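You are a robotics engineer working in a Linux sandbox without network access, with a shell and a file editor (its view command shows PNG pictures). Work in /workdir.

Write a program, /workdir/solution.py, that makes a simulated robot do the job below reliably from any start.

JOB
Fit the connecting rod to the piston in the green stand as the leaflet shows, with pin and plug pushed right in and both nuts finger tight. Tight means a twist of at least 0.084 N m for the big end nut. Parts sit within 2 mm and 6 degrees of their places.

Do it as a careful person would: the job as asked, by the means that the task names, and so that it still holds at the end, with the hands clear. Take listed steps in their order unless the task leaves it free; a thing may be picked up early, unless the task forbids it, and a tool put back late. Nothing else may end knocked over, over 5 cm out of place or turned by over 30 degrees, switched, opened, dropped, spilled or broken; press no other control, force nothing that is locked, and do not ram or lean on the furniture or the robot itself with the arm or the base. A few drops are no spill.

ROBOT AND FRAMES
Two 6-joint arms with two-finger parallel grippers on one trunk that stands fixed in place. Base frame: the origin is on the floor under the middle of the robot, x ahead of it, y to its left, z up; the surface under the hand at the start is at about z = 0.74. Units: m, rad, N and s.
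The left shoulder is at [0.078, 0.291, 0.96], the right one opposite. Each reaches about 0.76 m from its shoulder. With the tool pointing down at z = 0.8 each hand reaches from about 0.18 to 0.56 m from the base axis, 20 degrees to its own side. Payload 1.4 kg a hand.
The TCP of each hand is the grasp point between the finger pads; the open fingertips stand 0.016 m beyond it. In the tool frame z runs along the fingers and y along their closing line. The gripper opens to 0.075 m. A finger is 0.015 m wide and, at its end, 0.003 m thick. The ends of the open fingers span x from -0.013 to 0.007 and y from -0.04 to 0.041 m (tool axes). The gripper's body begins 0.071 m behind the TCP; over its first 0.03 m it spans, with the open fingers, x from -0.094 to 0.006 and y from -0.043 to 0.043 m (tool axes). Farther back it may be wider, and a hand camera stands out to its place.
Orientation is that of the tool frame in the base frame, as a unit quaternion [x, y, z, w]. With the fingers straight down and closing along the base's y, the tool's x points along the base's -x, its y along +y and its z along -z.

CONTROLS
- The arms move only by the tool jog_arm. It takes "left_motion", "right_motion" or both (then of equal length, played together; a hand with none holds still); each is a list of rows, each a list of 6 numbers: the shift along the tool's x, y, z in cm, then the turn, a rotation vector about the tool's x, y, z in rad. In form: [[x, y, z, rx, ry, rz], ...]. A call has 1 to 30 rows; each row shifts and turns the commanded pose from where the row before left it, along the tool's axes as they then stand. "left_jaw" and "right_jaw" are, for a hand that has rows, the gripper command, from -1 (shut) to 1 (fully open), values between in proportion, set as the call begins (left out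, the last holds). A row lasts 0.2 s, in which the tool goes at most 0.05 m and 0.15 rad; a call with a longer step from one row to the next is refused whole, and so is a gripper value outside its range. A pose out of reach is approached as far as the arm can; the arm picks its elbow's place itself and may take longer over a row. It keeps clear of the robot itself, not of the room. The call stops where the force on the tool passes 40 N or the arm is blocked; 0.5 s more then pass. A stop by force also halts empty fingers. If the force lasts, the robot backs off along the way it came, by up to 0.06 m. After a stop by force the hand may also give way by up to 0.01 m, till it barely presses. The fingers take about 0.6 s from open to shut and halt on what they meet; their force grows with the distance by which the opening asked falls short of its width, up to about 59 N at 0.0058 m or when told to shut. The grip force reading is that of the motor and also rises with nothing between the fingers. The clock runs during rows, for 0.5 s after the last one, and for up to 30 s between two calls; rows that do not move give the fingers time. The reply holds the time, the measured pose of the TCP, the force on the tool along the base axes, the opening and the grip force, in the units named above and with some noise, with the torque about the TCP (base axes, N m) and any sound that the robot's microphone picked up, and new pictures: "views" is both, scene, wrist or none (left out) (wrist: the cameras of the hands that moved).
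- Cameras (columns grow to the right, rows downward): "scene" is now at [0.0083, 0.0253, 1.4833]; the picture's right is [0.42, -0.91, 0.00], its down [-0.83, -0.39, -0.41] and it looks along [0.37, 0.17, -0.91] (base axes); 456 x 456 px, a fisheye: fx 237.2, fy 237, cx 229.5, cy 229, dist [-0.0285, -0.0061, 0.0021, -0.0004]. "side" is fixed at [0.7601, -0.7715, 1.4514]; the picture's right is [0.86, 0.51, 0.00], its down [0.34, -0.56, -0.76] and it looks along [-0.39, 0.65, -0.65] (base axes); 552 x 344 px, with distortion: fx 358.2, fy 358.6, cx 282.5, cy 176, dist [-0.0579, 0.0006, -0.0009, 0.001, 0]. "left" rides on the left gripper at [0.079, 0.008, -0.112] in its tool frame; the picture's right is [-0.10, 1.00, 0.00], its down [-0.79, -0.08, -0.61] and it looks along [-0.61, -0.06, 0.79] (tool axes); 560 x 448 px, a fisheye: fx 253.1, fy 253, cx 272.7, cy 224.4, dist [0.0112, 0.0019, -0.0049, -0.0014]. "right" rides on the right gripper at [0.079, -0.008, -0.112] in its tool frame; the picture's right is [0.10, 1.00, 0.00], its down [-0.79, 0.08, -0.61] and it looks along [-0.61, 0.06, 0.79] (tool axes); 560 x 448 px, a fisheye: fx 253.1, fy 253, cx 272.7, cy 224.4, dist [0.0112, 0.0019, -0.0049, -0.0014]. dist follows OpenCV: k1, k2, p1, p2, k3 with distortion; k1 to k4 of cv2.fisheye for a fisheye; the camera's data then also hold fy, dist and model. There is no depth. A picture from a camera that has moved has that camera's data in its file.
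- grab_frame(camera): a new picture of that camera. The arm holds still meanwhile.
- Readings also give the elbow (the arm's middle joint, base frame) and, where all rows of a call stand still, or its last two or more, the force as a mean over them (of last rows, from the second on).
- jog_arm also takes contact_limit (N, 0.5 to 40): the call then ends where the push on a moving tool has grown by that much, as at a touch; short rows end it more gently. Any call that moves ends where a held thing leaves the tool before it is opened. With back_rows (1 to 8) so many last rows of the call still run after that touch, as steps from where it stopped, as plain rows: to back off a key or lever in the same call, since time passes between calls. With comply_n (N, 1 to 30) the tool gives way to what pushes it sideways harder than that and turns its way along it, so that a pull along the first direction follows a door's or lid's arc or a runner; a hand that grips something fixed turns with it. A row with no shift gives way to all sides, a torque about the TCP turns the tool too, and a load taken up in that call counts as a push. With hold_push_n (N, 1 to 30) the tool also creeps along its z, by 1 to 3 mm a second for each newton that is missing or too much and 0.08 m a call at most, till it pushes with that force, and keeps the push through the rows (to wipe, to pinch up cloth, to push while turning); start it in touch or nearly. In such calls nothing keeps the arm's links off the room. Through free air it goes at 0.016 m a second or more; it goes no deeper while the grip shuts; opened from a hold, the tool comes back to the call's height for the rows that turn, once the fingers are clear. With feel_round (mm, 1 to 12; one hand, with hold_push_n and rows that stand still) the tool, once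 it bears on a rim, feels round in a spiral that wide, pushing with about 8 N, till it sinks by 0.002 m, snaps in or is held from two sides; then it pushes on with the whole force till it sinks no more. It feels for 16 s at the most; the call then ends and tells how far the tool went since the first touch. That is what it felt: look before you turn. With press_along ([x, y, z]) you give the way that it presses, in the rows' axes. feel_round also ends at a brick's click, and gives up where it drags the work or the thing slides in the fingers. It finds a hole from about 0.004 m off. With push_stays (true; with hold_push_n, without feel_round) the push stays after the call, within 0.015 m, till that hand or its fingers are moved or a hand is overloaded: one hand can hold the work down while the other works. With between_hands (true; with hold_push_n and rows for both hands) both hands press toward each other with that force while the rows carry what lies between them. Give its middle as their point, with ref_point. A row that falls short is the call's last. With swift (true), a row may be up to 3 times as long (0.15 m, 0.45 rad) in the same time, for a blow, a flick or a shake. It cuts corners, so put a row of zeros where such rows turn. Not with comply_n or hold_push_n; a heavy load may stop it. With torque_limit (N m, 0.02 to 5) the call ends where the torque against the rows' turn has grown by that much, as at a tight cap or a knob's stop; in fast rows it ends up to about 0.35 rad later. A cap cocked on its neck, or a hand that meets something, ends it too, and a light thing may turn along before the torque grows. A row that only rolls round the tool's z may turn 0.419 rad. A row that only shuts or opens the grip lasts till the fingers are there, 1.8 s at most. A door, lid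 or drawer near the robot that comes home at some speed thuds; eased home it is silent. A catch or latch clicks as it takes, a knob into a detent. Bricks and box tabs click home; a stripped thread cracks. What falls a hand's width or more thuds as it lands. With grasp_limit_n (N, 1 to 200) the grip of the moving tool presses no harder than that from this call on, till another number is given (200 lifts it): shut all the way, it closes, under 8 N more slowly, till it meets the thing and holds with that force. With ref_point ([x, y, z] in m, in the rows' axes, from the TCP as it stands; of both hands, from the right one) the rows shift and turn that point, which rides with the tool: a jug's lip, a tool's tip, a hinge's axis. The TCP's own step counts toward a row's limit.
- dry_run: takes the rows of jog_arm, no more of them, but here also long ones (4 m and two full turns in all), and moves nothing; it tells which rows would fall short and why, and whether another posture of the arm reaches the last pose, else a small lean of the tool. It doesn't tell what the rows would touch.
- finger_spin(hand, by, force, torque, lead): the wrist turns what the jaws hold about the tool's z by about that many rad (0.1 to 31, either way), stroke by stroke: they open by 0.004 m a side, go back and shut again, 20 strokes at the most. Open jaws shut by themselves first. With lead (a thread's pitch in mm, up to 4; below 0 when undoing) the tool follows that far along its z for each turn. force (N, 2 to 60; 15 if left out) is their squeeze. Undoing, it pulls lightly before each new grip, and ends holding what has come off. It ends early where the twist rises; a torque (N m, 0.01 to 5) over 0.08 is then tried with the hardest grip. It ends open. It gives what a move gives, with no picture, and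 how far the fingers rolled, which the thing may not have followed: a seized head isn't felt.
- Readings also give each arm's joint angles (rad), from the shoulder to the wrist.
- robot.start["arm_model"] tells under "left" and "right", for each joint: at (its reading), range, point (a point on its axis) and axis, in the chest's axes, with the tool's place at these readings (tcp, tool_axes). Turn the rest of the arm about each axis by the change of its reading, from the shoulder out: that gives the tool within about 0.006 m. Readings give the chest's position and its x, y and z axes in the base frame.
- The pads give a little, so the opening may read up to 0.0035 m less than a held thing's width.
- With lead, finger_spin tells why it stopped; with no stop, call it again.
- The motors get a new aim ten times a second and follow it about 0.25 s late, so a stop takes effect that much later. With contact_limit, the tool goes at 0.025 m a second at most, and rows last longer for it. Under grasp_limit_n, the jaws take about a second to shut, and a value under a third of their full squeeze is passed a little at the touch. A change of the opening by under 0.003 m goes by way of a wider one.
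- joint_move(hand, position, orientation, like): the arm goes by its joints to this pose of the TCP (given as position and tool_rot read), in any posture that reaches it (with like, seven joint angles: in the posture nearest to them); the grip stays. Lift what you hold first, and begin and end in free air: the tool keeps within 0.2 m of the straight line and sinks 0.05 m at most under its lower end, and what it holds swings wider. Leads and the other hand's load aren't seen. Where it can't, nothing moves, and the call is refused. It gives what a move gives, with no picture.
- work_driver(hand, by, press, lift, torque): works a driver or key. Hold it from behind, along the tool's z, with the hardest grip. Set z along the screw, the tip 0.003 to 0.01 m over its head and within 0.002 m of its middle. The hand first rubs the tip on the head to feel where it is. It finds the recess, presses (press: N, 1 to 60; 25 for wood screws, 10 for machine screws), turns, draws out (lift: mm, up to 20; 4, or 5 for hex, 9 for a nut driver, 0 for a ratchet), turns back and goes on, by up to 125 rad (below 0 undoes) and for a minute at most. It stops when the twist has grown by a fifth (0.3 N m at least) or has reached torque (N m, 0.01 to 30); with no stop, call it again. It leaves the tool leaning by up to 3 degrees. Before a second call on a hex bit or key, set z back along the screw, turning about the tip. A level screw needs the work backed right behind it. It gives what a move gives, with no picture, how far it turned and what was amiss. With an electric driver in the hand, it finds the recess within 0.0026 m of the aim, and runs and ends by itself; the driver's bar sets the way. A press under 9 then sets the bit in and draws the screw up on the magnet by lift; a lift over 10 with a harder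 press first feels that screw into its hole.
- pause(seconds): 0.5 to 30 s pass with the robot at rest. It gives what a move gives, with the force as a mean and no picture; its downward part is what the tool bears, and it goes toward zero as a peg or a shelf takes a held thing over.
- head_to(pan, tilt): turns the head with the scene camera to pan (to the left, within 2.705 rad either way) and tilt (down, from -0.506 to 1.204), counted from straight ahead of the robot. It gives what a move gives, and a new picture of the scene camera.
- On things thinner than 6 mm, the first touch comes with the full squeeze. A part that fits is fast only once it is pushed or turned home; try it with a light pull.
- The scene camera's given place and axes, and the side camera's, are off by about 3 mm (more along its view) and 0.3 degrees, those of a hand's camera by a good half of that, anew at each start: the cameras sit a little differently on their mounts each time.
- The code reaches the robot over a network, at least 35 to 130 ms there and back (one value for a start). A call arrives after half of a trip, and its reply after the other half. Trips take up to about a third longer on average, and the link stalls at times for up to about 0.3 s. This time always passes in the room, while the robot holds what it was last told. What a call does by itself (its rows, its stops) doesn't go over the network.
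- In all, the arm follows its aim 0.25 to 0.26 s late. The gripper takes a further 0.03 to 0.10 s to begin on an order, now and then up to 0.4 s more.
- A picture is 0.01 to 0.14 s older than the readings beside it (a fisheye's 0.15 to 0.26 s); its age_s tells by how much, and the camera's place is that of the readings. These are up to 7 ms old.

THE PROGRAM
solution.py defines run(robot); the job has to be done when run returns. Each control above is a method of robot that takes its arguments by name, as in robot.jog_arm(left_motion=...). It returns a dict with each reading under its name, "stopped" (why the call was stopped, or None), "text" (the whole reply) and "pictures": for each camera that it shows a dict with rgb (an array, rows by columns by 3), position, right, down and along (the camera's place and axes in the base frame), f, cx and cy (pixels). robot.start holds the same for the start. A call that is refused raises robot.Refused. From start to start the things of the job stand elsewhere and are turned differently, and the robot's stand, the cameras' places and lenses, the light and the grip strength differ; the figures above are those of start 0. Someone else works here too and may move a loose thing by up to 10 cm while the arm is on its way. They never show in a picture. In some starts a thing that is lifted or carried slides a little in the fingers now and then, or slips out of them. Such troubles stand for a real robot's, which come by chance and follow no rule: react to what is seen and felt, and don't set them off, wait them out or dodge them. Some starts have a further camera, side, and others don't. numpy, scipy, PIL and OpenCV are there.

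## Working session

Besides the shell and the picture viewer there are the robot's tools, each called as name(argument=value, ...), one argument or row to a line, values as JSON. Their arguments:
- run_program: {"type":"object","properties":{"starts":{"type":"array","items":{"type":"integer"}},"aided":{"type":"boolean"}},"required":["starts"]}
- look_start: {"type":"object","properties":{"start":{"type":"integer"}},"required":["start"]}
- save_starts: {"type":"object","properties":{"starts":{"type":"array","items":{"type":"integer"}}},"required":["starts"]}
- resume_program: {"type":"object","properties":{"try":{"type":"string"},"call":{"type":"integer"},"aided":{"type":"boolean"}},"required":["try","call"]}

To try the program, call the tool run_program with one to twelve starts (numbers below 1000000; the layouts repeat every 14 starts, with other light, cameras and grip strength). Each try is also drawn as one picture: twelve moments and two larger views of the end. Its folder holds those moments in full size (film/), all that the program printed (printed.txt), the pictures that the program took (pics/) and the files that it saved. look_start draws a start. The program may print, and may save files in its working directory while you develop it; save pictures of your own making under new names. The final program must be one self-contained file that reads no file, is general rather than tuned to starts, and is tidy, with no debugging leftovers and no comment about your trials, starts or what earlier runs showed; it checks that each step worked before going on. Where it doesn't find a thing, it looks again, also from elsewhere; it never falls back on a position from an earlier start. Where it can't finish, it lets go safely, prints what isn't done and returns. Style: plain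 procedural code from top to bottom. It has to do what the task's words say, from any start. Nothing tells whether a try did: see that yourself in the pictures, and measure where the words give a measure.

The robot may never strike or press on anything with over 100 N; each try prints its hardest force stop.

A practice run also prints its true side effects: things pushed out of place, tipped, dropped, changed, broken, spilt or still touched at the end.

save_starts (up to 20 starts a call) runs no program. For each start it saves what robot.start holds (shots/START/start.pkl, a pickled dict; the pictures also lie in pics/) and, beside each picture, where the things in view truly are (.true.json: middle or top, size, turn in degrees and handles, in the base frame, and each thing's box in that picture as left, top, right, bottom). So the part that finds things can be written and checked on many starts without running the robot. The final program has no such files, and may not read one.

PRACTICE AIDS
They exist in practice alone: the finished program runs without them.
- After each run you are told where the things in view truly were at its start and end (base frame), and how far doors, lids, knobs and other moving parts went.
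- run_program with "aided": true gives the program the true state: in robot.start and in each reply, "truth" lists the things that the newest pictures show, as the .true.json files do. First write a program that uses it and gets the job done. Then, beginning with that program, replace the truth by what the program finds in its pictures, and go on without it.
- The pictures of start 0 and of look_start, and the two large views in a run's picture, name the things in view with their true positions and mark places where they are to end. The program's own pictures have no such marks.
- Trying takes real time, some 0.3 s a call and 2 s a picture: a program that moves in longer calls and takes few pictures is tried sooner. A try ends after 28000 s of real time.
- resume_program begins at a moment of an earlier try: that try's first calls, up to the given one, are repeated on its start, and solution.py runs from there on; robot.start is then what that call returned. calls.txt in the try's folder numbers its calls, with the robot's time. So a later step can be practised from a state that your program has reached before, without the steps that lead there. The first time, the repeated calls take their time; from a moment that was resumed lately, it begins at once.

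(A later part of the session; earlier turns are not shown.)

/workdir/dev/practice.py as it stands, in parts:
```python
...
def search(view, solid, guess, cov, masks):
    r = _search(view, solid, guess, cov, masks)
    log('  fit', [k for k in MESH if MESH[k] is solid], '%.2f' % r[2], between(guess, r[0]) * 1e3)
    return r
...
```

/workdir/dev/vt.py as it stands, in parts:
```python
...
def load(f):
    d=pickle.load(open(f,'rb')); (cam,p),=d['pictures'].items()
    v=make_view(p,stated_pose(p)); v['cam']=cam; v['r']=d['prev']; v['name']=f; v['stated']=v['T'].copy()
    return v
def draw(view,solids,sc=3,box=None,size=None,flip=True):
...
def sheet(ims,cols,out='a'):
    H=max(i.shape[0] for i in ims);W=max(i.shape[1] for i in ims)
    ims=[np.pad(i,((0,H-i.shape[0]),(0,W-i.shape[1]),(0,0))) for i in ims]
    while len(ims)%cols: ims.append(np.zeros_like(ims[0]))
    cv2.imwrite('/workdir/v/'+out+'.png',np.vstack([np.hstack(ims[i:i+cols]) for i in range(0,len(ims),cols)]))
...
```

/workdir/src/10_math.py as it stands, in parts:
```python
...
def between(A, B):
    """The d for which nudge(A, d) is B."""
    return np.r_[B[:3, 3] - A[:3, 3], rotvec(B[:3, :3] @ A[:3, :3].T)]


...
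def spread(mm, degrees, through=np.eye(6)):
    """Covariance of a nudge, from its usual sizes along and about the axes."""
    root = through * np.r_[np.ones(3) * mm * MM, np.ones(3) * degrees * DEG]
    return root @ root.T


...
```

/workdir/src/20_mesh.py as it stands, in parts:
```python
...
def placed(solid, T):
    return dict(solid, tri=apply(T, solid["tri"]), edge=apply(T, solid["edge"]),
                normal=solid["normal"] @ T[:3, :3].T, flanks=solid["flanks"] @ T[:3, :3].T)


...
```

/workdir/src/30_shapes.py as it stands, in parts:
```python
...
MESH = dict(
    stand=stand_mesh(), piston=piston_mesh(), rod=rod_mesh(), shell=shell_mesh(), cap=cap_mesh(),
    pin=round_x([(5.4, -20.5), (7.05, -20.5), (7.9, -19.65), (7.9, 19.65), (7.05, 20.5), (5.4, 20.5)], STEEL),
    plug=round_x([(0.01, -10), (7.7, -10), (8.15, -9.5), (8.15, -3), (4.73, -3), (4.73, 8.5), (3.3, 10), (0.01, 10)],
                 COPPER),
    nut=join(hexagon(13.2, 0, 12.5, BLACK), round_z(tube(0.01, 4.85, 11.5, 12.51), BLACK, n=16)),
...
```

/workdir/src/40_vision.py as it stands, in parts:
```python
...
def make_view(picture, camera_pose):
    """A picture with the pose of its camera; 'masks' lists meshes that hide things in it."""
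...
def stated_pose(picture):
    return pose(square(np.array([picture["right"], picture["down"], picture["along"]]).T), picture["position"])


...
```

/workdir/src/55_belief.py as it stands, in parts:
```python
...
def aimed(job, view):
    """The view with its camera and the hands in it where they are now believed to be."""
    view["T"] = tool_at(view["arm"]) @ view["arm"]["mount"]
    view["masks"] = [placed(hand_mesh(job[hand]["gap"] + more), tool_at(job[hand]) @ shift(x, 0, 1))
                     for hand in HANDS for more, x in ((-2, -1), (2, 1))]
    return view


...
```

```bash
cd /workdir; cat src/60_motion.py src/70_find.py
```

```text
# ---------------------------------------------------------------- keeping clear

def hand_balls(gap):
    """Balls (x, y, z, radius) that fill a gripper and its camera, in the tool's frame."""
    balls = [(84, 0, -119, 21)] + [(x, 0, -116, 8) for x in (0, 20, 40, 60)]
    balls += [(-44, 0, z, 34) for z in (-100, -130, -160)]
    balls += [(x, y, -78, 16) for x in (-82, -57, -32, -6) for y in (-32, 0, 32)]
    for z, r, back in ((12, 1.8, -7), (4, 2, -13), (-5, 2.5, -20), (-15, 3, -27), (-29, 6, -36), (-44, 9, -46),
                       (-60, 11, -76)):
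        balls += [(x, side * (gap / 2 + r), z, r) for side in (1, -1)
                  for x in np.linspace(back + r, 7 - r, 2 + -back // 18)]
    return np.array(balls) * MM


def box_balls(name):
    """Balls that fill a thing's boxes, in its own frame."""
    balls = []
    for low, high in np.array(BOXES[kind(name)], float):
        r = (high - low).min() / 2
        rows = [np.linspace(a + r, b - r, int(np.ceil((b - a) / r / 1.2 - 0.7))) for a, b in zip(low, high)]
        balls += [(*centre, r) for centre in itertools.product(*rows)]
    return np.array(balls) * MM


def load_balls(arm, gap=None):
    """The balls of a hand together with what it holds."""
    balls = hand_balls(arm["gap"] if gap is None else gap)
    if not arm["holds"]:
        return balls
    held = box_balls(arm["holds"])
    return np.vstack([balls, np.c_[apply(arm["grip"], held[:, :3]), held[:, 3]]])


def arm_balls(arm, q, balls):
    """Centres and radii of the hand's balls and of balls along the links, at joint readings."""
    T, places = tool_at(arm, q), skeleton(arm, q)[1]
    hand = np.einsum("...ij,nj->...ni", T[..., :3, :3], balls[:, :3]) + T[..., None, :3, 3]
    share = np.linspace(0.2, 1, 5)[:, None]
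    links = [places[..., [i], :] * (1 - share) + places[..., [i + 1], :] * share for i in (1, 2)]
    return np.concatenate([hand, *links, places[..., [4], :]], -2), np.r_[balls[:, 3], [0.05] * 10, 0.042]


def box_room(job, centres, radii, ignore):
    """How far balls keep from the furniture and the things that no hand holds."""
    boxes = job["furniture"] + [(T, box) for name, T in job["at"].items() for box in BOXES[kind(name)]
                                if name not in ignore and not holder(job, name)]
    room = np.ones(centres.shape[:-2])
    for T, (low, high) in boxes:
        outside = np.abs(apply(inv(T), centres) - np.add(low, high) / 2 * MM) - np.subtract(high, low) / 2 * MM
        room = np.minimum(room, (norm(np.maximum(outside, 0)) + np.minimum(outside.max(-1), 0) - radii).min(-1))
    return room


def clearance(job, arm, q, balls, ignore=()):
    """How far the arm keeps from the bench, the things on it and the other arm, at joint readings."""
    centres, radii = arm_balls(arm, q, balls)
    room = np.minimum((centres[..., 2] - BENCH - radii).min(-1) + ("bench" in ignore),
                      box_room(job, centres, radii, ignore))
    other = job[HANDS[1 - HANDS.index(arm["hand"])]]
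    for centre, radius in zip(*arm_balls(other, other["q"], load_balls(other)[:20])):
        room = np.minimum(room, (norm(centres - centre) - radii - radius - 0.03).min(-1))
    return room


def joint_line(a, b, step):
    return np.linspace(a, b, int(np.abs((b - a) * [1.4, 1.4, 1, 1, 1, 0.8]).max() / step) + 2)[1:]


def free_path(job, arm, goal, balls, margin=0.025):
    """Joint rows to the goal that keep a margin, or as much of it as the two ends allow."""
    start, random = arm["q"], job["random"]
    ends = clearance(job, arm, np.array([start, goal]), balls)
    for attempt in range(200):
        rise, stray = min(0.015 * attempt, 0.2) * random.uniform(0.3, 1, 2), min(0.006 * attempt, 0.35)
        bases = [[(start + goal) / 2], [start, goal], [start], [goal]][attempt % 4] if attempt else []
        vias = [np.clip(q + up * np.array([0, -3.2, 1.6, 1, 0, 0]) + random.normal(0, stray, 6),
                        *(arm["limits"] + [0.1, -0.1]).T) for q, up in zip(bases, rise)]
        legs = list(itertools.pairwise([start, *vias, goal]))
        fine = np.vstack([joint_line(a, b, 0.04) for a, b in legs])
        tips = skeleton(arm, np.vstack([start, fine]))[0][:, :3, 3]
        gone = np.cumsum(norm(np.diff(tips, axis=0)))
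        need = np.minimum(ends[0] + 0.15 * gone, ends[1] + 0.15 * (gone[-1] - gone)) - 0.004
        near_trunk = norm(tips[:, :2]).min() < 0.24
        if not near_trunk and (clearance(job, arm, fine, balls) >= np.minimum(need, margin)).all():
            return np.vstack([joint_line(a, b, 0.11) for a, b in legs])
    raise Unfinished("no free way for the %s arm" % arm["hand"])


# ---------------------------------------------------------------- moving

def anchor(job, arm):
    """Command the pose that the arm reads, so that the commanded pose is known."""
    T = arm["command"] = arm["read"]
    take_readings(job, job["robot"].joint_move(hand=arm["hand"], position=T[:3, 3].tolist(),
                                               orientation=Rotation.from_matrix(T[:3, :3]).as_quat().tolist()))


def send(job, arm, commands, gap=None, wait=0, rest=0, **options):
    """Play commanded tool poses, with still rows before and after them. False if the arm was stopped."""
    hand, rows = arm["hand"], [[0.0] * 6] * wait
    for goal in commands:
        step = between(arm["command"], goal)
        n = int(max(norm(step[:3]) / 0.048, norm(step[3:]) / 0.145)) + 1
        for i in range(n):
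            R = nudge(arm["command"], step * i / n)[:3, :3]
            rows.append(np.r_[100 * step[:3] @ R / n, step[3:] @ R / n].tolist())
        arm["command"] = goal
    rows += [[0.0] * 6] * rest
    if gap is not None:
        options[hand + "_jaw"] = float(np.clip(gap / 37.5 - 1, -1, 1))
    for first in range(0, len(rows), 30):
        reply = job["robot"].jog_arm(**{hand + "_motion": rows[first:first + 30]}, **options)
        take_readings(job, reply)
        if reply["stopped"]:
            arm["command"] = arm["read"]
            return False
        if "out of reach" in reply["text"]:
            anchor(job, arm)
            return False
    return True


def ways_along(arm, rows):
    """For each row of joint angles, the way in which each joint has last turned."""
    ways, way, last = [], arm["way"], arm["q"]
    for q in rows:
        way, last = np.clip(way + (q - last) / 0.002, -1, 1), q
        ways.append(way)
    return np.array(ways)


def run_joints(job, arm, rows, **options):
    """Take the joints through these readings, commanding each one ahead by its friction."""
    ways = ways_along(arm, rows)
    ahead = np.clip(rows + friction_lag(arm, rows, ways), *(arm["limits"] + [0.01, -0.01]).T)
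    arm["way"] = ways[-1]
    return send(job, arm, skeleton(arm, ahead)[0], **options)


def follow(job, arm, poses, **options):
    """Take the tool through these true poses."""
    poses = np.array(poses)
    rows, spare = joints_for(arm, poses, ways_along(arm, joints_for(arm, poses, arm["way"])[0]))
    if spare.min() < -0.12:
        raise Unfinished("the %s arm does not reach" % arm["hand"])
    return run_joints(job, arm, rows, **options)


def line(A, B, mm):
    """Poses from A to B, about so many mm apart."""
    step = between(A, B)
    n = int(max(norm(step[:3]), 0.1 * norm(step[3:])) / (mm * MM)) + 1
    return [nudge(A, step * (i + 1) / n) for i in range(n)]


def travel(job, arm, T, gap=None):
    """Go to a true pose by a free way."""
    goal, spare = joints_for(arm, T)
    if spare < -0.05:
        raise Unfinished("the %s arm does not reach" % arm["hand"])
    balls = load_balls(arm) if gap is None else np.vstack([load_balls(arm), hand_balls(gap)])
    for _ in range(3):
        if run_joints(job, arm, free_path(job, arm, goal, balls), gap=gap, rest=1):
            return
    raise Unfinished("the %s arm was stopped on its way" % arm["hand"])


def step_joints(job, arm, steps, more=0.0, **options):
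    """Turn some joints by small angles; the others are left to their friction, which holds them still."""
    before, way = arm["q"], np.sign(steps)
    done = send(job, arm, skeleton(arm, before + steps + friction_lag(arm, before, way) + more * way)[0], **options)
    arm["way"] = np.clip(arm["way"] + (arm["q"] - before) / 0.002, -1, 1)
    return done


def point_rates(arm, point):
    """How each joint nudges the tool, told about a point of the tool's frame."""
    return carried(tool_at(arm)[:3, :3] @ point) @ statics(arm, arm["q"])[1]


def trim(job, arm, point, target, within=0.5, above=None):
    """Bring a point of the tool to a target, to within so many mm, by the shoulder and two wrist joints.

    With above, the point stays about that many mm higher, on the arc along which the shoulder will lower it."""
    joints, more, last = [1, 3, 4], np.zeros(6), np.zeros(6)
    for _ in range(14):
        rates = point_rates(arm, point)[:3, joints] / MM
        angles = np.linalg.solve(rates, (target - apply(tool_at(arm), point)) / MM)
        allowed = within / norm(rates.T)
        if above is not None:
            angles[0] += above / rates[2, 0]
            allowed[0] = 0.5 * above / norm(rates[:, 0])
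        step = np.zeros(6)
        step[joints] = angles * (np.abs(angles) > allowed)
        if not step.any() or norm(rates @ angles) > 15:
            break
        more = np.where(step * last > 0.5 * last ** 2, more + 0.002, 0.0)
        step_joints(job, arm, step[None], more)
        last = step
    return not step.any()


def lower(job, arm, point, mm):
    """Lower a point of the tool by the shoulder alone, which adds no sideways jitter."""
    step = np.eye(6)[1] * -mm * MM / point_rates(arm, point)[2, 1]
    step_joints(job, arm, np.linspace(0, 1, int(abs(mm) / 2) + 2)[1:, None] * step)


def bear(job, arm, T, point, loads, **options):
    """From a true pose, bear with each load in turn (force and torque, base axes) at a point of the tool."""
    q = joints_for(arm, T, arm["way"])[0]
    give = np.array(loads) @ point_rates(arm, point) / STIFFNESS
    return send(job, arm, skeleton(arm, q + give + friction_lag(arm, q, np.tanh(give / 0.004)))[0], **options)


def set_gap(job, arm, gap, **options):
    """Open or shut the fingers with the arm at rest."""
    send(job, arm, [], gap=gap, wait=4, **options)


def rest_pose(arm):
    side = 1 if arm["hand"] == "left" else -1
    return tool_at(arm, np.array([0.95 * side, 0.05, 1.5, 1.35, 0, 0]))


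def park(job, arm):
    if norm(between(tool_at(arm), rest_pose(arm))[:3]) > 0.03:
        travel(job, arm, rest_pose(arm))


# ---------------------------------------------------------------- finding things

def on_bench(mm, degrees):
    """Covariance of a thing that rests on something level."""
    return spread([mm, mm, 0.3], [0.3, 0.3, degrees])


def scene_view(job, pan):
    for hand in HANDS:
        park(job, job[hand])
    job["robot"].head_to(pan=float(pan), tilt=0.9)
    picture = job["robot"].grab_frame(camera="scene")["pictures"]["scene"]
    return make_view(picture, stated_pose(picture))


def bearing(point, origin=np.zeros(3)):
    return np.arctan2(point[1] - origin[1], point[0] - origin[0])


def find_stand(job):
    solid = join(MESH["stand"], MESH["piston"])
    for pan in (0, -0.5, 0.5, -1, 1):
        view = scene_view(job, pan)
        area = (turn(EZ * pan) @ shift(520, 0, BENCH / MM), (0.27, 0.5))
        guesses = [T for _, T in spot(view, "stand", [], area, RESTS["stand"])[:3]]
        T, score = best_fit(view, solid, guesses, spread([12, 12, 0.01], [0.01, 0.01, 6]), [], job["random"], 12)
        if score > 0.55:
            T = T if T[:2, 0] @ T[:2, 3] > 0 else T @ turn(EZ * np.pi)
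            believe(job, "stand", T, spread(0, 0))
            believe(job, "piston", T, spread([0.4, 0.4, 0.1], [0.1, 0.1, 2]))
            job["furniture"] = [(T, ((290, -1500, 0), (400, 1500, 600)))]
            return
    raise Unfinished("the green stand was not found")


def find_leaflet(job):
    """The leaflet stands close to the work, so the arms must know where."""
    stand = job["at"]["stand"]
    for aside in (-0.1, 0.2, -0.4):
        view = scene_view(job, bearing(stand[:3, 3]) + aside)
        facing = [(pose(stand[:3, :3]) @ turn(-EZ * 30 * DEG), 70)]
        guesses = [T for _, T in spot(view, "leaflet", others(job, None), (stand @ shift(600), (0.5, 1.0)), facing)]
        T, score = best_fit(view, MESH["leaflet"], guesses, spread([25, 25, 0.01], [0.01, 0.01, 6]),
                            others(job, None), job["random"], 40)
        if score > 0.5:
            job["leaflet"] = placed(MESH["leaflet"], T)
            job["furniture"] += [(T @ LEAFLET_LEAN, ((-3, -215, 0), (20, 215, 305))),
                                 (T, ((0, -215, 0), (195, 215, 8)))]
            return
    raise Unfinished("the leaflet was not found")


def work_area(job):
    return job["at"]["stand"] @ shift(-70), (0.29, 0.5)


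def survey(job, names):
    """Look over the bench with the head's camera and note where these loose things lie now."""
    stand = job["at"]["stand"]
    view = scene_view(job, bearing(stand[:3, 3]) + job["random"].uniform(-0.15, 0.15))
    known = [job["leaflet"]] + [placed(MESH[kind(n)], T) for n, T in job["at"].items() if n not in names]
    for name in sorted(names, key=lambda n: ["block", "rod", "shell", "cap", "pin", "plug", "nut"].index(kind(n))):
        sort = kind(name)
        found = [T for score, T in spot(view, sort, known, work_area(job), RESTS[sort][:1]) if score > SPOTTED[sort]]
        same = [T for T in found if name in job["at"] and norm(middle(name, T) - middle(name, job["at"][name])) < 0.014]
        if found and not same:
            believe(job, name, fit([view], MESH[sort], found[0], on_bench(6, 8), known, (3, 2, 2))[0], on_bench(5, 15))
        log('survey', name, len(found), len(same), job['at'][name][:3, 3] * 1e3 if name in job['at'] else None)
        if name in job["at"]:
            known.append(placed(MESH[sort], job["at"][name]))
        known += [placed(MESH[sort], T) for T in same[:1]]


def middle(name, T):
    edges = MESH[kind(name)]["edge"]
    return apply(T, (edges.min((0, 1)) + edges.max((0, 1))) / 2)


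def viewpoint(job, arm, point, direction, distance, name=None, margin=0.025):
    """A free tool pose whose camera sees a point from about this direction and distance, and how far off that is."""
    random, n = job["random"], 1500
    R = tool_axes((bearing(point, arm["base"]) + random.uniform(-1.5, 1.5, n))[:, None],
                  random.uniform(-0.3, 1.3, (n, 1)), random.normal(0, 0.25, (n, 1)))
    sight_line = R @ rot(-EY * 18 * DEG) @ EZ
    away = distance * np.exp(np.abs(random.normal(0, 0.3, n)))
    eye = point - sight_line * away[:, None]
    T = pose(R, eye - R @ arm["mount"][:3, 3])
    q, spare = joints_for(arm, T)
    cost = norm(sight_line - unit(direction)) + 1.5 * np.log(away / distance) + 0.1 * norm(q[:, 4:])
    best = [i for i in np.argsort(cost) if spare[i] > 0.1][:200]
    hiding = join(job["leaflet"], *others(job, name))
    for i, room in zip(best, clearance(job, arm, q[best], load_balls(arm, 75))):
        if room > margin and (name == "stand" or not hidden(eye[i], point + 0.004 * np.eye(3), hiding).any()):
            return T[i], cost[i]
    return None, np.inf


def calibrate(job, arm):
    """Learn where the camera sits from the fingers in its picture, and the arm's errors from views of the stand."""
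    views = []
    for gap in (40, 75):
        set_gap(job, arm, gap)
        views.append((dict(look(job, arm), T=arm["mount"], masks=[], only=BLACK), arm["gap"]))
    doubt = spread([1.5, 1.5, 3], 0.17, carried(-arm["mount"][:3, 3]) @ both(arm["mount"][:3, :3]))
    for view, gap in views:
        fingers, _, score = fit([view], hand_mesh(gap), np.eye(4), doubt, reaches=(10, 7, 5, 3, 2, 2))
        log('mount', gap, fingers[:3, 3] * 1e3, score)
    arm["mount"] = inv(fingers) @ arm["mount"]
    stand, seen = job["at"]["stand"], 0
    centre = apply(stand, [0, 0, 0.075])
    for aside, down, distance in ((0, 45, 0.28), (25, 30, 0.22), (-30, 50, 0.22), (-25, 15, 0.21), (30, 55, 0.2),
                                  (35, 15, 0.2), (0, 65, 0.22), (0, 20, 0.19)):
        heading = (bearing(centre, arm["base"]) + bearing(stand[:3, 0])) / 2 + aside * DEG
        T, _ = viewpoint(job, arm, centre, rot(EZ * heading) @ rot(EY * down * DEG) @ EX, distance, "stand",
                         0.025 if seen else 0.05)
        if T is not None:
            travel(job, arm, T)
            seen += sight(job, look(job, arm), "stand")
    arm["ready"] = seen >= 4


def recognise(job, view, name, reach):
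    """Find a loose thing anew in a hand's picture, within a reach of where it was believed to be."""
    sort, known = kind(name), others(job, name) + [job["leaflet"]]
    area = (pose(p=[*middle(name, job["at"][name])[:2], BENCH]), (reach, reach))
    guesses = [turn(EZ * yaw * DEG, middle(name, T)) @ T for score, T in spot(view, sort, known, area, RESTS[sort])[:2]
               for yaw in ((0, -20, 20, 45, 70, 90, 110, 135) if sort in ("shell", "nut") else (0,)) if score > 0.2]
    T, score = best_fit(view, MESH[sort], guesses, spread([3, 3, 1.5], [1, 1, 8]), known, job["random"], 3 * bool(guesses))
    log('recognise', name, len(guesses), score)
    if score < 0.45:
        return False
    if sort in ("block", "pin") and T[:3, 0] @ job["at"]["stand"][:3, 0] < 0:
        T = T @ turn(EZ * np.pi)
    believe(job, name, T, on_bench(2, 3) + spread(0, [3, 0, 0], both(T[:3, :3])) * (sort == "shell"))
    return sight(job, view, name)


def close_view(job, name, attempt, arms=None):
    """A picture of a thing from above; each further attempt is from elsewhere."""
    point = middle(name, job["at"][name])
    direction = -EZ + 0.7 * bool(attempt) * rot(EZ * 2.1 * attempt) @ EX
    distance = (0.21 if name in ("rod", "block") else 0.17) + 0.02 * attempt
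    choices = [(*viewpoint(job, arm, point, direction, distance, name), arm) for arm in arms or ready_arms(job)]
    T, _, arm = min(choices, key=lambda choice: choice[1])
    if T is None:
        raise Unfinished("no hand gets a view of the " + name)
    travel(job, use(job, arm), T, gap=75)
    return look(job, arm)


def ready_arms(job):
    return [job[hand] for hand in HANDS if job[hand]["ready"]]


def use(job, arm):
    """Clear the other arm out of this one's way."""
    park(job, job[HANDS[1 - HANDS.index(arm["hand"])]])
    return arm


def loose(job):
    """The things that lie free on the bench itself."""
    return [name for name in THINGS[2:] if name not in job["fitted"] + job["racked"]]


def locate(job, name):
    """Find a loose thing exactly."""
    for attempt in range(5):
        if attempt or name not in job["at"]:
            survey(job, loose(job))
        if name in job["racked"]:
            view = close_view(job, "block", attempt) if "block" in job["at"] else None
            if view and recognise(job, view, "block", 0.16):
                for part, place in (("pin", shift(0, 49.6, 17.7)), ("plug", shift(1.3, 4.2, 17.7))):
                    if part in job["racked"]:
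                        believe(job, part, job["at"]["block"] @ place, spread([1.5, 1.5, 0.5], [0.5, 0.5, 1]))
                if sight(job, view, name):
                    return
                if attempt:
                    job["racked"].remove(name)
        elif name in job["at"] and recognise(job, close_view(job, name, attempt), name, 0.16 if name == "rod" else 0.07):
            return
    raise Unfinished("the %s was not found" % name)
```

```bash
cd /workdir; cat src/80_pick.py dev/practice.py dev/x2.py dev/lib.py dev/build.sh
```

```text
# ---------------------------------------------------------------- picking things up

TIP = np.array([0, 0, 13.8]) * MM
HALF_TURN = turn(EZ * np.pi)
SEAT = {"rod": shift(z=BORE_Z), "pin": shift(z=BORE_Z), "plug": shift(-17.5, 0, BORE_Z), "shell": shift(z=JOINT_Z),
        "cap": shift(z=JOINT_Z), "nut 1": shift(0, STUD_Y, CAP_TOP), "nut 2": shift(0, -STUD_Y, CAP_TOP)}
STANDOFF = dict(rod=shift(z=42), pin=shift(-60), plug=shift(-32), shell=shift(z=32), cap=shift(z=50), nut=shift(z=26))

# How each thing is held for fitting: the fingertips' place in its frame, the width between them, the leans allowed.
FITTING_GRASP = dict(rod=((4.5, 0, 48), 17, (70, 66, 73)), pin=((-11, 0, -1.5), 15.8, (45, 48, 42)),
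                     plug=((-5.5, 0, -1), 16.3, (45, 48, 42)), shell=((-9.8, 0, -4), 40, (46, 50, 42, 38)),
                     cap=((3, 0, 8.5), 66, (45, 50, 40, 35)), nut=((4.5, 0, 7.2), 13, (48, 51, 44, 40, 35)))


def grasp_pose(tip, heading, lean, side_tilt=0):
    """A tool pose from the fingertips' place (mm) and angles in degrees."""
    R = rot(EZ * heading * DEG) @ rot(EX * side_tilt * DEG) @ tool_axes(0, lean * DEG)
    return pose(R, np.array(tip) * MM - R @ TIP)


def likenesses(name):
    """The turns after which a thing is the same as before, or becomes so when it is gripped."""
    if kind(name) == "nut":
        return [turn(EZ * yaw * DEG) for yaw in range(0, 360, 15) if yaw % 60 != 30]
    return [shift()] if name == "plug" else [shift(), HALF_TURN]


def stroke_range(job, arm, name, G):
    """The headings about its stud, from the stand's x, between which an arm can turn a nut."""
    headings = np.arange(-75, 76, 5) * DEG
    seats = job["at"]["stand"] @ SEAT[name] @ pose(rot(EZ * headings[:, None]))
    good = headings[(joints_for(arm, np.array([seats @ G, seats @ shift(z=20) @ G]))[1] > 0.1).all(0)]
    return (good.min(), good.max()) if len(good) else (0, 0)


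def can_fit(job, arm, name, G):
    if kind(name) == "nut":
        return np.ptp(stroke_range(job, arm, name, G)) > 62 * DEG
    seat = job["at"]["stand"] @ SEAT[name]
    q, spare = joints_for(arm, np.array([seat @ STANDOFF[name] @ G, seat @ G]))
    ignore = ["stand", "piston", name] + job["fitted"]
    return spare.min() > 0.08 and clearance(job, arm, q, hand_balls(40), ignore).min() > 0.003


def fitting_grasps(job, name):
    """The arms and grasps with which a thing can be fitted: (arm, likeness, tool in the thing's frame, width, cost)."""
    tip, width, leans = FITTING_GRASP[kind(name)]
    return [(arm, S, grasp_pose(tip, 0, lean), width, 0.15 * rank + 0.3 * abs(np.sin(3 * bearing(S[:3, 0]))))
            for arm in ready_arms(job) for rank, lean in enumerate(leans)
            if can_fit(job, arm, name, grasp_pose(tip, 0, lean)) for S in likenesses(name)]


def shifting_grasps(job, name):
    """Grasps that are good enough to move a thing to a handier place on the bench."""
    T = job["at"][name]
    level = pose(rot(EZ * (bearing(T[:3, 2]) if name == "rod" else bearing(T[:3, 0]))), [*T[:2, 3], BENCH])
    places = dict(rod=[((62, 0), 0, 18)], cap=[((0, 0), 0, 66), ((0, 0), 90, 25)], shell=[((0, 0), 90, 25)],
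                  nut=[((0, 0), yaw, 13) for yaw in range(0, 180, 20)], pin=[((0, 0), 0, 16)], plug=[((-6.5, 0), 0, 16)])
    floor = 11 if name in job["racked"] else 2.5
    grasps = []
    for (at, yaw, width), back, lean in itertools.product(places[kind(name)], (0, 180), (0, 15, 30, 40, 48)):
        G = inv(T) @ level @ shift(*at) @ turn(EZ * (yaw + back) * DEG) @ grasp_pose(
            (lean / 11, 0, floor + 6.3 * np.sin(lean * DEG)), 0, lean)
        grasps += [(arm, shift(), G, width, lean / 100) for arm in ready_arms(job)]
    return grasps


def strain(arm, tools):
    """How awkward it is for an arm to grasp at these tool poses and lift from them; infinite out of reach."""
    q, spare = joints_for(arm, np.array([tools, shift(z=25) @ tools]))
    spare = spare.min(0)
    return np.where(spare > 0.06, 0.1 * norm(q[0, ..., 4:]) ** 2 + 0.08 / np.maximum(spare, 0.06), np.inf)


def opening(width):
    return min(width + 16, 75)


def has_room(job, arm, name, T, width):
    """Whether the open hand can come down to this tool pose."""
    q = joints_for(arm, np.array([shift(z=z) @ T for z in (0, 12, 25)]))[0]
    balls = hand_balls(opening(width))
    support = ["bench", "block"] if name in job["racked"] else ["bench"]
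    return (clearance(job, arm, q, balls, [name]).min() > -0.001
            and clearance(job, arm, q, balls, [name] + support).min() > 0.004)


def best_grasps(job, name, T, grasps):
    """Those of the grasps that can be made on the thing at this pose, best first."""
    costs = [cost + strain(arm, T @ S @ G) for arm, S, G, _, cost in grasps]
    for i in np.argsort(costs):
        arm, S, G, width, _ = grasps[i]
        if np.isfinite(costs[i]) and has_room(job, arm, name, T @ S @ G, width):
            yield grasps[i]


def handier_place(job, name, fitting):
    """A grasp and a free place on the bench to which it takes the thing, so that a fitting grasp can be made there."""
    T, stand = job["at"][name], job["at"]["stand"]
    centre, balls = middle(name, T), box_balls(name)
    moves = [(apply(stand, [x, y, 0]) - centre, yaw * DEG) for x in np.arange(-0.27, -0.05, 0.03)
             for y in np.arange(-0.33, 0.34, 0.03) for yaw in range(-160, 181, 20)]
    steps, yaws = np.array([m[0] for m in moves]) * [1, 1, 0], np.array([m[1] for m in moves])
    places = pose(rot(EZ * yaws[:, None]), centre + steps) @ pose(p=-centre) @ T
    room = box_room(job, np.einsum("pij,nj->pni", places[:, :3, :3], balls[:, :3]) + places[:, None, :3, 3],
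                    balls[:, 3], [name])
    keep = (room > 0.025) & ((centre + steps)[:, 0] > 0.3)
    places, cost = places[keep], (norm(steps) + 0.1 * np.abs(yaws) + 0.01 / np.maximum(room, 0.01))[keep]
    cost += np.min([c + strain(arm, places @ S @ G) for arm, S, G, _, c in fitting if c < 0.31], axis=0, initial=np.inf)
    starts = list(itertools.islice(best_grasps(job, name, T, shifting_grasps(job, name)), 12))
    total = np.array([cost + c + strain(arm, T @ G) + strain(arm, places @ G) for arm, _, G, _, c in starts])
    for i, k in zip(*np.unravel_index(np.argsort(total, axis=None)[:400], total.shape or (0, 0))):
        arm, _, G, width, _ = starts[i]
        if (np.isfinite(total[i, k]) and has_room(job, arm, name, places[k] @ G, width)
                and next(best_grasps(job, name, places[k], fitting), None)):
            return starts[i], places[k]
    raise Unfinished("no hand can take the %s where it lies" % name)


def grasp(job, name, arm, S, G, width):
    """Take a thing and lift it a little. False if it is no longer there or did not stay in the fingers."""
    job["at"][name] = job["at"][name] @ S
    travel(job, use(job, arm), shift(z=25) @ job["at"][name] @ G, gap=opening(width))
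    if not sight(job, look(job, arm), name):
        return False
    T = job["at"][name] @ G
    follow(job, arm, line(shift(z=25) @ T, shift(z=1) @ T, 4))
    trim(job, arm, TIP, apply(T, TIP), 0.7)
    set_gap(job, arm, 0, grasp_limit_n=30)
    send(job, arm, [], wait=2)
    arm["holds"], arm["grip"] = name, inv(tool_at(arm)) @ job["at"][name]
    arm["grip"][1] = inv(G)[1]
    arm["grip"][:3, :3] = inv(G)[:3, :3]
    follow(job, arm, line(tool_at(arm), shift(z=30) @ T, 5))
    log('grasp', name, arm['hand'], arm['gap'], between(inv(G), arm['grip']) * 1e3)
    if abs(arm["gap"] - width + 1) < 4 and sight_held(job, look(job, arm), spread(1.5, [3, 5, 3])):
        if name in job["racked"]:
            job["racked"].remove(name)
        return True
    put_down(job, arm, T, width)
    return False


def release(job, arm, gap):
    name = arm["holds"]
    T, arm["holds"] = where(job, name), None
    believe(job, name, T, spread(2, 3))
    step_joints(job, arm, np.zeros((1, 6)))
    set_gap(job, arm, gap)


def put_down(job, arm, T, width):
    """Lower the tool to this pose, let go and rise again."""
    follow(job, arm, line(tool_at(arm), T, 4))
    release(job, arm, opening(width))
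    follow(job, arm, line(tool_at(arm), shift(z=30) @ T, 8))


def pick(job, name):
    """Take a thing with a grasp in which it can be fitted, after moving it to a handier place if need be."""
    for _ in range(7):
        locate(job, name)
        fitting = fitting_grasps(job, name)
        if not fitting:
            raise Unfinished("no hand can bring the %s to its place" % name)
        direct = next(best_grasps(job, name, job["at"][name], fitting), None)
        (arm, S, G, width, _), place = (direct, None) if direct else handier_place(job, name, fitting)
        log('plan', name, arm['hand'], None if direct else (place[:3, 3] * 1e3, place[:3, 2]))
        if grasp(job, name, arm, S, G, width):
            if direct:
                return arm
            travel(job, arm, shift(z=25) @ place @ G)
            put_down(job, arm, place @ G, width)
    raise Unfinished("the %s could not be picked up" % name)


import pickle, time, os, copy
np.set_printoptions(precision=1, suppress=True, linewidth=200)
DEV = dict(n=0, t0=time.time(), truth={}, clock=0)
def log(*a):
    with open('log.txt', 'a') as f: print('[%d %.0fs %.0fs]' % (DEV['n'], DEV['clock'], time.time() - DEV['t0']), *a, file=f)
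def state(job): return copy.deepcopy({k: v for k, v in job.items() if k != 'robot'})
class Spy:
    def __init__(s, robot): s.r = robot; s.start = robot.start; s.Refused = robot.Refused
    def __getattr__(s, name):
        def call(**kw):
            r = getattr(s.r, name)(**kw); DEV['n'] += 1
            if 'clock' in r: DEV['clock'] = r['clock']; DEV['last'] = r
            if r.get('truth'): DEV['truth'] = r['truth']
            if r.get('pictures') and 'job' in DEV:
                pickle.dump(dict(pictures=r['pictures'], truth=r.get('truth'), job=state(DEV['job'])), open('p%04d.pkl' % DEV['n'], 'wb'))
            extra = [l for l in r['text'].split('\n') if not l.startswith(('left_', 'right_', 'clock', 'chest', 'head pan', 'left joints allow', 'right joints allow')) and l] if name != 'grab_frame' and name != 'head_to' else []
            if r['stopped'] or extra: log('NOTE', name, r['stopped'], ' | '.join(extra)[:300])
            return r
        return call
_make_job = make_job
def make_job(robot):
    DEV['job'] = _make_job(Spy(robot)); return DEV['job']
def checkpoint(job, name):
    pickle.dump(dict(state(job), n=DEV['n']), open('ck_%s.pkl' % name, 'wb')); log('CHECKPOINT', name)
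_search = search
def search(view, solid, guess, cov, masks):
    r = _search(view, solid, guess, cov, masks)
    log('  fit', [k for k in MESH if MESH[k] is solid], '%.2f' % r[2], between(guess, r[0]) * 1e3)
    return r
_trim = trim
def trim(job, arm, point, target, *a, **k):
    n = DEV['n']; r = _trim(job, arm, point, target, *a, **k); log('  trim', r, DEV['n'] - n, (apply(tool_at(arm), point) - target) * 1e3); return r
def restore(robot, path):
    job = make_job(robot) if 'arm_model' in robot.start and len(robot.start.get('pictures', ())) > 2 else dict(robot=Spy(robot))
    job.update(pickle.load(open('/workdir/runs/' + path, 'rb'))); DEV['job'] = job; DEV['n'] = job.pop('n', 0)
    return job
def run(robot):
    job = make_job(robot)
    for h in HANDS: anchor(job, job[h])
    find_stand(job); find_leaflet(job); survey(job, loose(job))
    for h in HANDS: calibrate(job, use(job, job[h]))
    checkpoint(job, 'cal')
    arm = pick(job, 'rod')
    checkpoint(job, 'rod')
    seat = job['at']['stand'] @ SEAT['rod']
    travel(job, arm, seat @ STANDOFF['rod'] @ inv(arm['grip']))
    v = look(job, arm); sight(job, v, 'stand'); sight_held(job, v, spread(1.5, [3, 5, 3]))
    checkpoint(job, 'hover')
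import pickle,glob,json,os,sys,time
for f in sorted(glob.glob('/workdir/src/*.py')): exec(compile(open(f).read(),f,'exec'))
np.set_printoptions(precision=1,suppress=True,linewidth=220)
_s=open('/workdir/dev/vt.py').read(); exec(_s[_s.index('def draw'):_s.index('def bundle')])
#!/bin/bash
cd /workdir; cat src/*.py "$@" > solution.py; python3 -c "import ast;ast.parse(open('solution.py').read())" && wc -l solution.py
```

```bash
cd /workdir; cat runs/009_start0/log.txt | head -70; echo ------; cat runs/009_start10/log.txt | head -80; ls runs/009_start0; sed -n '/def draw/,/def bundle/p' dev/vt.py
```

```text
[10 14s 27s] survey block 2 0 [ 458.4 -160.3  740. ]
[10 14s 27s] survey rod 2 0 [492.4 126.7 749.3]
[10 14s 28s] survey shell 1 0 [433.  -16.9 760. ]
[10 14s 28s] survey cap 2 0 [397.7 316.3 740. ]
[10 14s 28s] survey nut 1 2 0 [ 615.9 -305.7  740. ]
[10 14s 28s] survey nut 2 1 0 [ 640.3 -187.2  740. ]
[14 19s 37s] mount 40.0 [ 0.9 -1.   1.7] 0.7921238991726272
[14 19s 37s] mount 75.0 [ 0.3 -1.   2.2] 0.7440455164791206
[16 24s 45s]   fit ['stand'] 0.73 [  2.1   5.5 -12.3  35.6  27.3   6.2]
[18 26s 49s]   fit ['stand'] 0.24 [-0.3  1.  -1.4 -1.6  0.8  3.8]
[20 29s 55s]   fit ['stand'] 0.31 [  0.4  -0.7   1.   -0.1  -8.9 -10.8]
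[22 33s 62s]   fit ['stand'] 0.77 [ 0.4 -6.   0.8 -1.1 -8.2 -1.1]
[24 38s 70s]   fit ['stand'] 0.44 [-2.1 -4.2  2.2 -1.7 -3.  -1. ]
[26 42s 75s]   fit ['stand'] 0.32 [-2.  -0.3 -1.3 -4.1 -3.9  2.9]
[28 45s 81s]   fit ['stand'] 0.28 [ -0.2  -4.4  -3.5  -1.9   0.6 -11. ]
[30 49s 87s]   fit ['stand'] 0.73 [ 0.5 -4.3  0.1 -6.7 -4.5 -1. ]
[35 57s 99s] mount 40.0 [-0.1 -0.4 -3.7] 0.515578997576069
[35 57s 99s] mount 75.0 [-1.8 -0.  -0.9] 0.6013919546096701
[37 62s 107s]   fit ['stand'] 0.71 [ 5.7  1.4 -3.1 27.  -0.5 36.6]
[39 65s 111s]   fit ['stand'] 0.29 [ 1.1 -1.3  0.9 -4.6 -0.7  8.3]
[41 68s 116s]   fit ['stand'] 0.45 [  0.1   1.5   3.7  -4.3 -15.9  -2.3]
[43 71s 121s]   fit ['stand'] 0.77 [-5.9  3.6 -1.   9.   3.1  6. ]
[45 74s 126s]   fit ['stand'] 0.21 [-2.1  2.  -0.1  5.   9.8 -6.2]
[47 78s 132s]   fit ['stand'] 0.15 [ 1.7  0.6 -0.8 -1.3 -3.8 -2.8]
[49 83s 139s]   fit ['stand'] 0.46 [ -0.2   3.8   2.7   2.8 -10.2  10. ]
[51 87s 145s]   fit ['stand'] 0.12 [-0.1 -1.5  0.2 -0.9 -1.3 -0.8]
[51 87s 145s] CHECKPOINT cal
[53 90s 151s] recognise rod 1 0.6191780065619804
[53 90s 151s]   fit ['rod'] 0.64 [-0.   0.2  0.1  3.1 -0.9  1.8]
[53 90s 152s] plan rod right (array([386.6, 100.6, 744.4]), array([-0.9,  0.4,  0. ]))
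[55 94s 156s]   fit ['rod'] 0.23 [-0.4  1.2 -0.6  0.9  0.4  0.1]
[57 96s 162s] recognise rod 2 0.43949872601630985
[60 104s 173s] survey block 2 2 [ 458.4 -160.3  740. ]
[60 104s 173s] survey rod 2 1 [483.9 127.4 744.4]
[60 104s 173s] survey shell 1 1 [433.  -16.9 760. ]
[60 104s 173s] survey cap 2 2 [397.7 316.3 740. ]
[60 104s 173s] survey nut 1 2 1 [ 615.9 -305.7  740. ]
[60 104s 173s] survey nut 2 1 1 [ 640.3 -187.2  740. ]
[63 115s 187s] recognise rod 2 0.6013298015970492
[63 115s 187s]   fit ['rod'] 0.60 [-0.   0.  -0.   4.3  0.4 -0.3]
[63 115s 188s] plan rod right (array([386.1,  99.5, 746.3]), array([-0.9,  0.5, -0. ]))
[65 122s 196s]   fit ['rod'] 0.27 [-1.9  3.9 -0.4  1.2 -0.3  2.6]
[67 124s 201s] recognise rod 2 0.47558981587891663
[67 124s 201s]   fit ['rod'] 0.64 [-0.5  3.5 -0.4 -2.2  0.7 33. ]
[67 124s 202s] plan rod right (array([386.5, 100.3, 745.4]), array([-0.9,  0.5, -0. ]))
[69 128s 207s]   fit ['rod'] 0.16 [-0.1  0.9  0.7  0.8 -0.3  0.1]
[71 133s 216s] recognise rod 2 0.7479908891824499
[71 133s 216s]   fit ['rod'] 0.74 [-0.1  0.  -0.3  0.9  1.3 -0.1]
------
[10 15s 28s] survey block 2 0 [ 417.7 -161.1  740. ]
[10 15s 28s] survey rod 1 0 [523.5  69.8 749.3]
[10 15s 28s] survey shell 1 0 [ 541.  -106.2  760. ]
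[10 15s 28s] survey cap 1 0 [540.9 322.7 740. ]
[10 15s 28s] survey nut 1 2 0 [ 621.7 -183.7  740. ]
[10 15s 28s] survey nut 2 1 0 [ 554.6 -234.8  740. ]
[14 20s 37s] mount 40.199999999999996 [-0.7 -0.1  0.1] 0.7998668985096233
[14 20s 37s] mount 74.89999999999999 [-0.8 -0.2 -0.3] 0.829910454009951
[16 25s 45s]   fit ['stand'] 0.81 [-10.1   3.  -19.6 -31.7  66.8  65.4]
[18 27s 49s]   fit ['stand'] 0.80 [ -1.6  -2.8  -1.7   2.5   6.  -10.3]
[20 30s 55s]   fit ['stand'] 0.79 [-3.1 -4.3  1.6 -4.8  2.5 -8.4]
[22 34s 61s]   fit ['stand'] 0.80 [  2.    0.4   3.3   3.  -11.3  -5.6]
[24 40s 69s]   fit ['stand'] 0.53 [ 3.9 -0.4  4.1 -3.1 -6.1  1.5]
[26 43s 74s]   fit ['stand'] 0.81 [-0.8 -1.1 -2.6 -3.5  4.9  1.4]
[28 46s 80s]   fit ['stand'] 0.79 [-1.5 -1.  -0.7 -0.9  2.9 -4.3]
[30 49s 85s]   fit ['stand'] 0.80 [ 0.6  2.5 -0.9  6.5  0.8  3.9]
[35 58s 97s] mount 40.199999999999996 [ 1.1 -1.4 -0.8] 0.6349041502770609
[35 58s 98s] mount 74.89999999999999 [ 0.2 -1.1  0.7] 0.674530912530733
[37 63s 105s]   fit ['stand'] 0.70 [-14.9 -16.1 -22.9  18.1  77.2 -97.1]
[39 66s 110s]   fit ['stand'] 0.78 [ 4.8  6.5  1.7 12.  -0.6 13.5]
[41 70s 116s]   fit ['stand'] 0.74 [ 2.2  5.3  1.7  8.8 -9.9  1.5]
[43 73s 121s]   fit ['stand'] 0.78 [ 1.5  0.2 -0.2  3.  -5.8  6.9]
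[45 76s 126s]   fit ['stand'] 0.71 [-1.4  1.5 -0.7 -0.4  6.3  5.2]
[47 80s 132s]   fit ['stand'] 0.76 [-1.9 -1.3 -0.1  0.7  5.   2.7]
[49 85s 139s]   fit ['stand'] 0.71 [ 0.4  2.1  0.1  0.4 -0.3  4.1]
[51 89s 144s]   fit ['stand'] 0.76 [ 0.3 -0.9  0.1 -1.3  1.  -1.7]
[51 89s 144s] CHECKPOINT cal
[54 98s 155s] recognise rod 2 0.8949627029616996
[54 98s 155s]   fit ['rod'] 0.90 [-0.   0.  -0.1  1.6  0.6  0.1]
[54 98s 156s] plan rod left (array([404.9,  36.1, 748.6]), array([-0.8,  0.6,  0. ]))
[56 104s 163s]   fit ['rod'] 0.76 [ -0.2  -3.2   1.6  -5.3   3.9 -11.7]
[58 107s 165s]   trim True 1 [-0.1  0.7 -0.4]
[61 112s 173s] grasp rod left 18.3 [-0.4  0.  -0.7  0.  -0.   0. ]
[62 112s 175s]   fit ['rod'] 0.70 [ -1.3   0.7   1.  -12.3  -3.7   3.7]
[69 123s 190s] recognise rod 2 0.88094680545387
[69 123s 190s]   fit ['rod'] 0.89 [ 0.   0.  -0.   0.6  0.9  0.2]
[69 123s 190s] plan rod left (array([401. , 152.4, 748.2]), array([-0.7, -0.7,  0. ]))
[71 128s 196s]   fit ['rod'] 0.75 [ 3.1 -1.4  0.3 -1.  -1.4 -0.2]
[72 130s 198s]   trim True 0 [-0.  -0.2  0.5]
[75 135s 205s] grasp rod left 18.3 [ 0.4  0.  -0.6  0.   0.   0. ]
[76 135s 207s]   fit ['rod'] 0.74 [  0.8  -1.1   0.4 -12.    5.8  -4.7]
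[83 150s 229s] recognise rod 2 0.8723056008439316
[83 150s 229s]   fit ['rod'] 0.87 [-0.  -0.  -0.3 -1.5  0.9  0. ]
[83 150s 229s] plan rod left None
[85 156s 237s]   fit ['rod'] 0.79 [ 2.4  0.9  0.7  2.3 -5.5  7. ]
[100 170s 258s]   trim False 14 [0.7 0.5 1. ]
[103 175s 265s] grasp rod left 18.3 [-4.1  0.   3.2  0.   0.   0. ]
[104 175s 267s]   fit ['rod'] 0.72 [-0.1 -0.3 -0.  -6.  14.1 -6.4]
[104 175s 267s] CHECKPOINT rod
[107 184s 282s]   fit ['stand'] 0.75 [ 0.9  2.2 -0.3  3.2  1.5  4.1]
[107 184s 282s]   fit ['rod'] 0.62 [-0.9 -0.4 -0.7 -2.5  4.2 38.8]
[107 184s 282s] CHECKPOINT hover
calls.txt
ck_cal.pkl
film
film.png
log.txt
p0005.pkl
p0006.pkl
p0007.pkl
p0008.pkl
p0009.pkl
p0010.pkl
p0012.pkl
p0014.pkl
p0016.pkl
p0018.pkl
p0020.pkl
p0022.pkl
p0024.pkl
p0026.pkl
p0028.pkl
p0030.pkl
p0033.pkl
p0035.pkl
p0037.pkl
p0039.pkl
p0041.pkl
p0043.pkl
p0045.pkl
p0047.pkl
p0049.pkl
p0051.pkl
p0053.pkl
p0055.pkl
p0057.pkl
p0059.pkl
p0060.pkl
p0063.pkl
p0065.pkl
p0067.pkl
p0069.pkl
p0071.pkl
pics
printed.txt
solution.py
def draw(view,solids,sc=3,box=None,size=None,flip=True):
    S=[edge_samples(view,s,[o for o in solids if o is not s],spacing=1.5) for s in solids]
    px=np.vstack([s['pixel'] for s in S])
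    if box is None:
        if len(px)==0: px=np.array([[0,0],[559,447.]])
        lo=px.min(0)-12;hi=px.max(0)+12
    else: lo,hi=np.array(box[:2],float),np.array(box[2:],float)
    if size is not None:
        sc=min(size[0]/(hi-lo)[0],size[1]/(hi-lo)[1]); lo=(lo+hi)/2-np.array(size)/2/sc
    else: size=((hi-lo)*sc).astype(int)
    A=np.array([[sc,0,-lo[0]*sc],[0,sc,-lo[1]*sc]])
    im=np.clip(view['image']*min(2.5,120/np.median(view['image'][60:180,150:400])),0,255)
    im=cv2.warpAffine(im[:,:,::-1].astype(np.uint8),A,tuple(int(x) for x in size),flags=cv2.INTER_CUBIC)
    for s,c in zip(S,itertools.cycle([(0,0,255),(0,255,255),(255,0,255),(255,255,0)])):
        for p in (s['pixel']-lo)*sc: cv2.circle(im,tuple(np.round(p*16).astype(int)),10,c,-1,cv2.LINE_AA,4)
    return np.ascontiguousarray(im[::-1,::-1]) if flip else im
def sheet(ims,cols,out='a'):
    H=max(i.shape[0] for i in ims);W=max(i.shape[1] for i in ims)
    ims=[np.pad(i,((0,H-i.shape[0]),(0,W-i.shape[1]),(0,0))) for i in ims]
    while len(ims)%cols: ims.append(np.zeros_like(ims[0]))
    cv2.imwrite('/workdir/v/'+out+'.png',np.vstack([np.hstack(ims[i:i+cols]) for i in range(0,len(ims),cols)]))
def bundle(name,groups,free,its=6,sig=3.0,reach=None,quiet=False):
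```

```bash
cd /workdir; cat > dev/t6.py <<'EOF'
exec(open('/workdir/dev/lib.py').read())
log=print
d=sys.argv[1]
ims=[]
for n in map(int,sys.argv[2:]):
    P=pickle.load(open(f'runs/{d}/p{n:04d}.pkl','rb')); job=P['job']
    hand=[h for h in P['pictures']][0]; pic=P['pictures'][hand]; arm=job[hand]
    v=make_view(pic,None); v['arm']=arm; aimed(job,v)
    # stated pose vs readings
    print(n,hand,pic.get('age_s'), [k for k in pic], between(arm['read'], stated_pose(pic))*1e3, arm['way'])
    T,info,sc=search(v,MESH['stand'],job['at']['stand'],spread(6,1.5),[])
    print('   wide', sc, between(job['at']['stand'],T)*1e3)
    ims.append(draw(v,[placed(MESH['stand'],job['at']['stand'])],size=(450,400)))
sheet(ims,3)
EOF
python3 dev/t6.py 009_start0 16 18 20 22 24 26
```

```text
16 left 0.221 ['position', 'right', 'down', 'along', 'f', 'cx', 'cy', 'fy', 'dist', 'model', 'age_s', 'rgb'] [ -120.6    41.1    53.6  1085.6  -857.5 -1091.5] [-1.  1. -1. -1. -1. -1.]
   wide 0.6921461253561119 [  2.1   5.5 -12.3  35.7  28.6   6.6]
18 left 0.228 ['position', 'right', 'down', 'along', 'f', 'cx', 'cy', 'fy', 'dist', 'model', 'age_s', 'rgb'] [-131.9    2.8   39.7 1396.1 -437.6 -983.4] [-1.  1. -1. -1. -1. -1.]
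   wide 0.686646316504039 [ 3.8 -5.7  6.3 -3.6 -9.   7.3]
20 left 0.224 ['position', 'right', 'down', 'along', 'f', 'cx', 'cy', 'fy', 'dist', 'model', 'age_s', 'rgb'] [  -82.1    91.9    62.6   451.6 -1252.6 -1155.2] [ 1.  1. -1. -1. -1.  1.]
   wide 0.6630880048529534 [ -3.6  -5.3  -1.7   0.3   6.2 -16.2]
22 left 0.243 ['position', 'right', 'down', 'along', 'f', 'cx', 'cy', 'fy', 'dist', 'model', 'age_s', 'rgb'] [ -116.3    73.3     0.3  1102.4 -1303.7  -443.7] [-1.  1. -1. -1. -1.  1.]
   wide 0.7255430658690789 [ 0.5 -6.   0.8 -0.9 -8.6 -1.7]
24 left 0.22 ['position', 'right', 'down', 'along', 'f', 'cx', 'cy', 'fy', 'dist', 'model', 'age_s', 'rgb'] [ -129.3    -9.9    46.3  1397.5  -356.5 -1016.9] [-1.  1. -1. -1. -1. -1.]
   wide 0.6568066927093071 [-4.2 -4.5 -1.3 -3.5 13.1 -4.1]
26 left 0.222 ['position', 'right', 'down', 'along', 'f', 'cx', 'cy', 'fy', 'dist', 'model', 'age_s', 'rgb'] [-136.3   -3.9  -17.2 1698.  -284.  -386.9] [ 1.  1. -1. -1.  1. -1.]
   wide 0.7148926227257124 [-2.6 -6.6 -1.3 -7.   6.4 -3.9]
```

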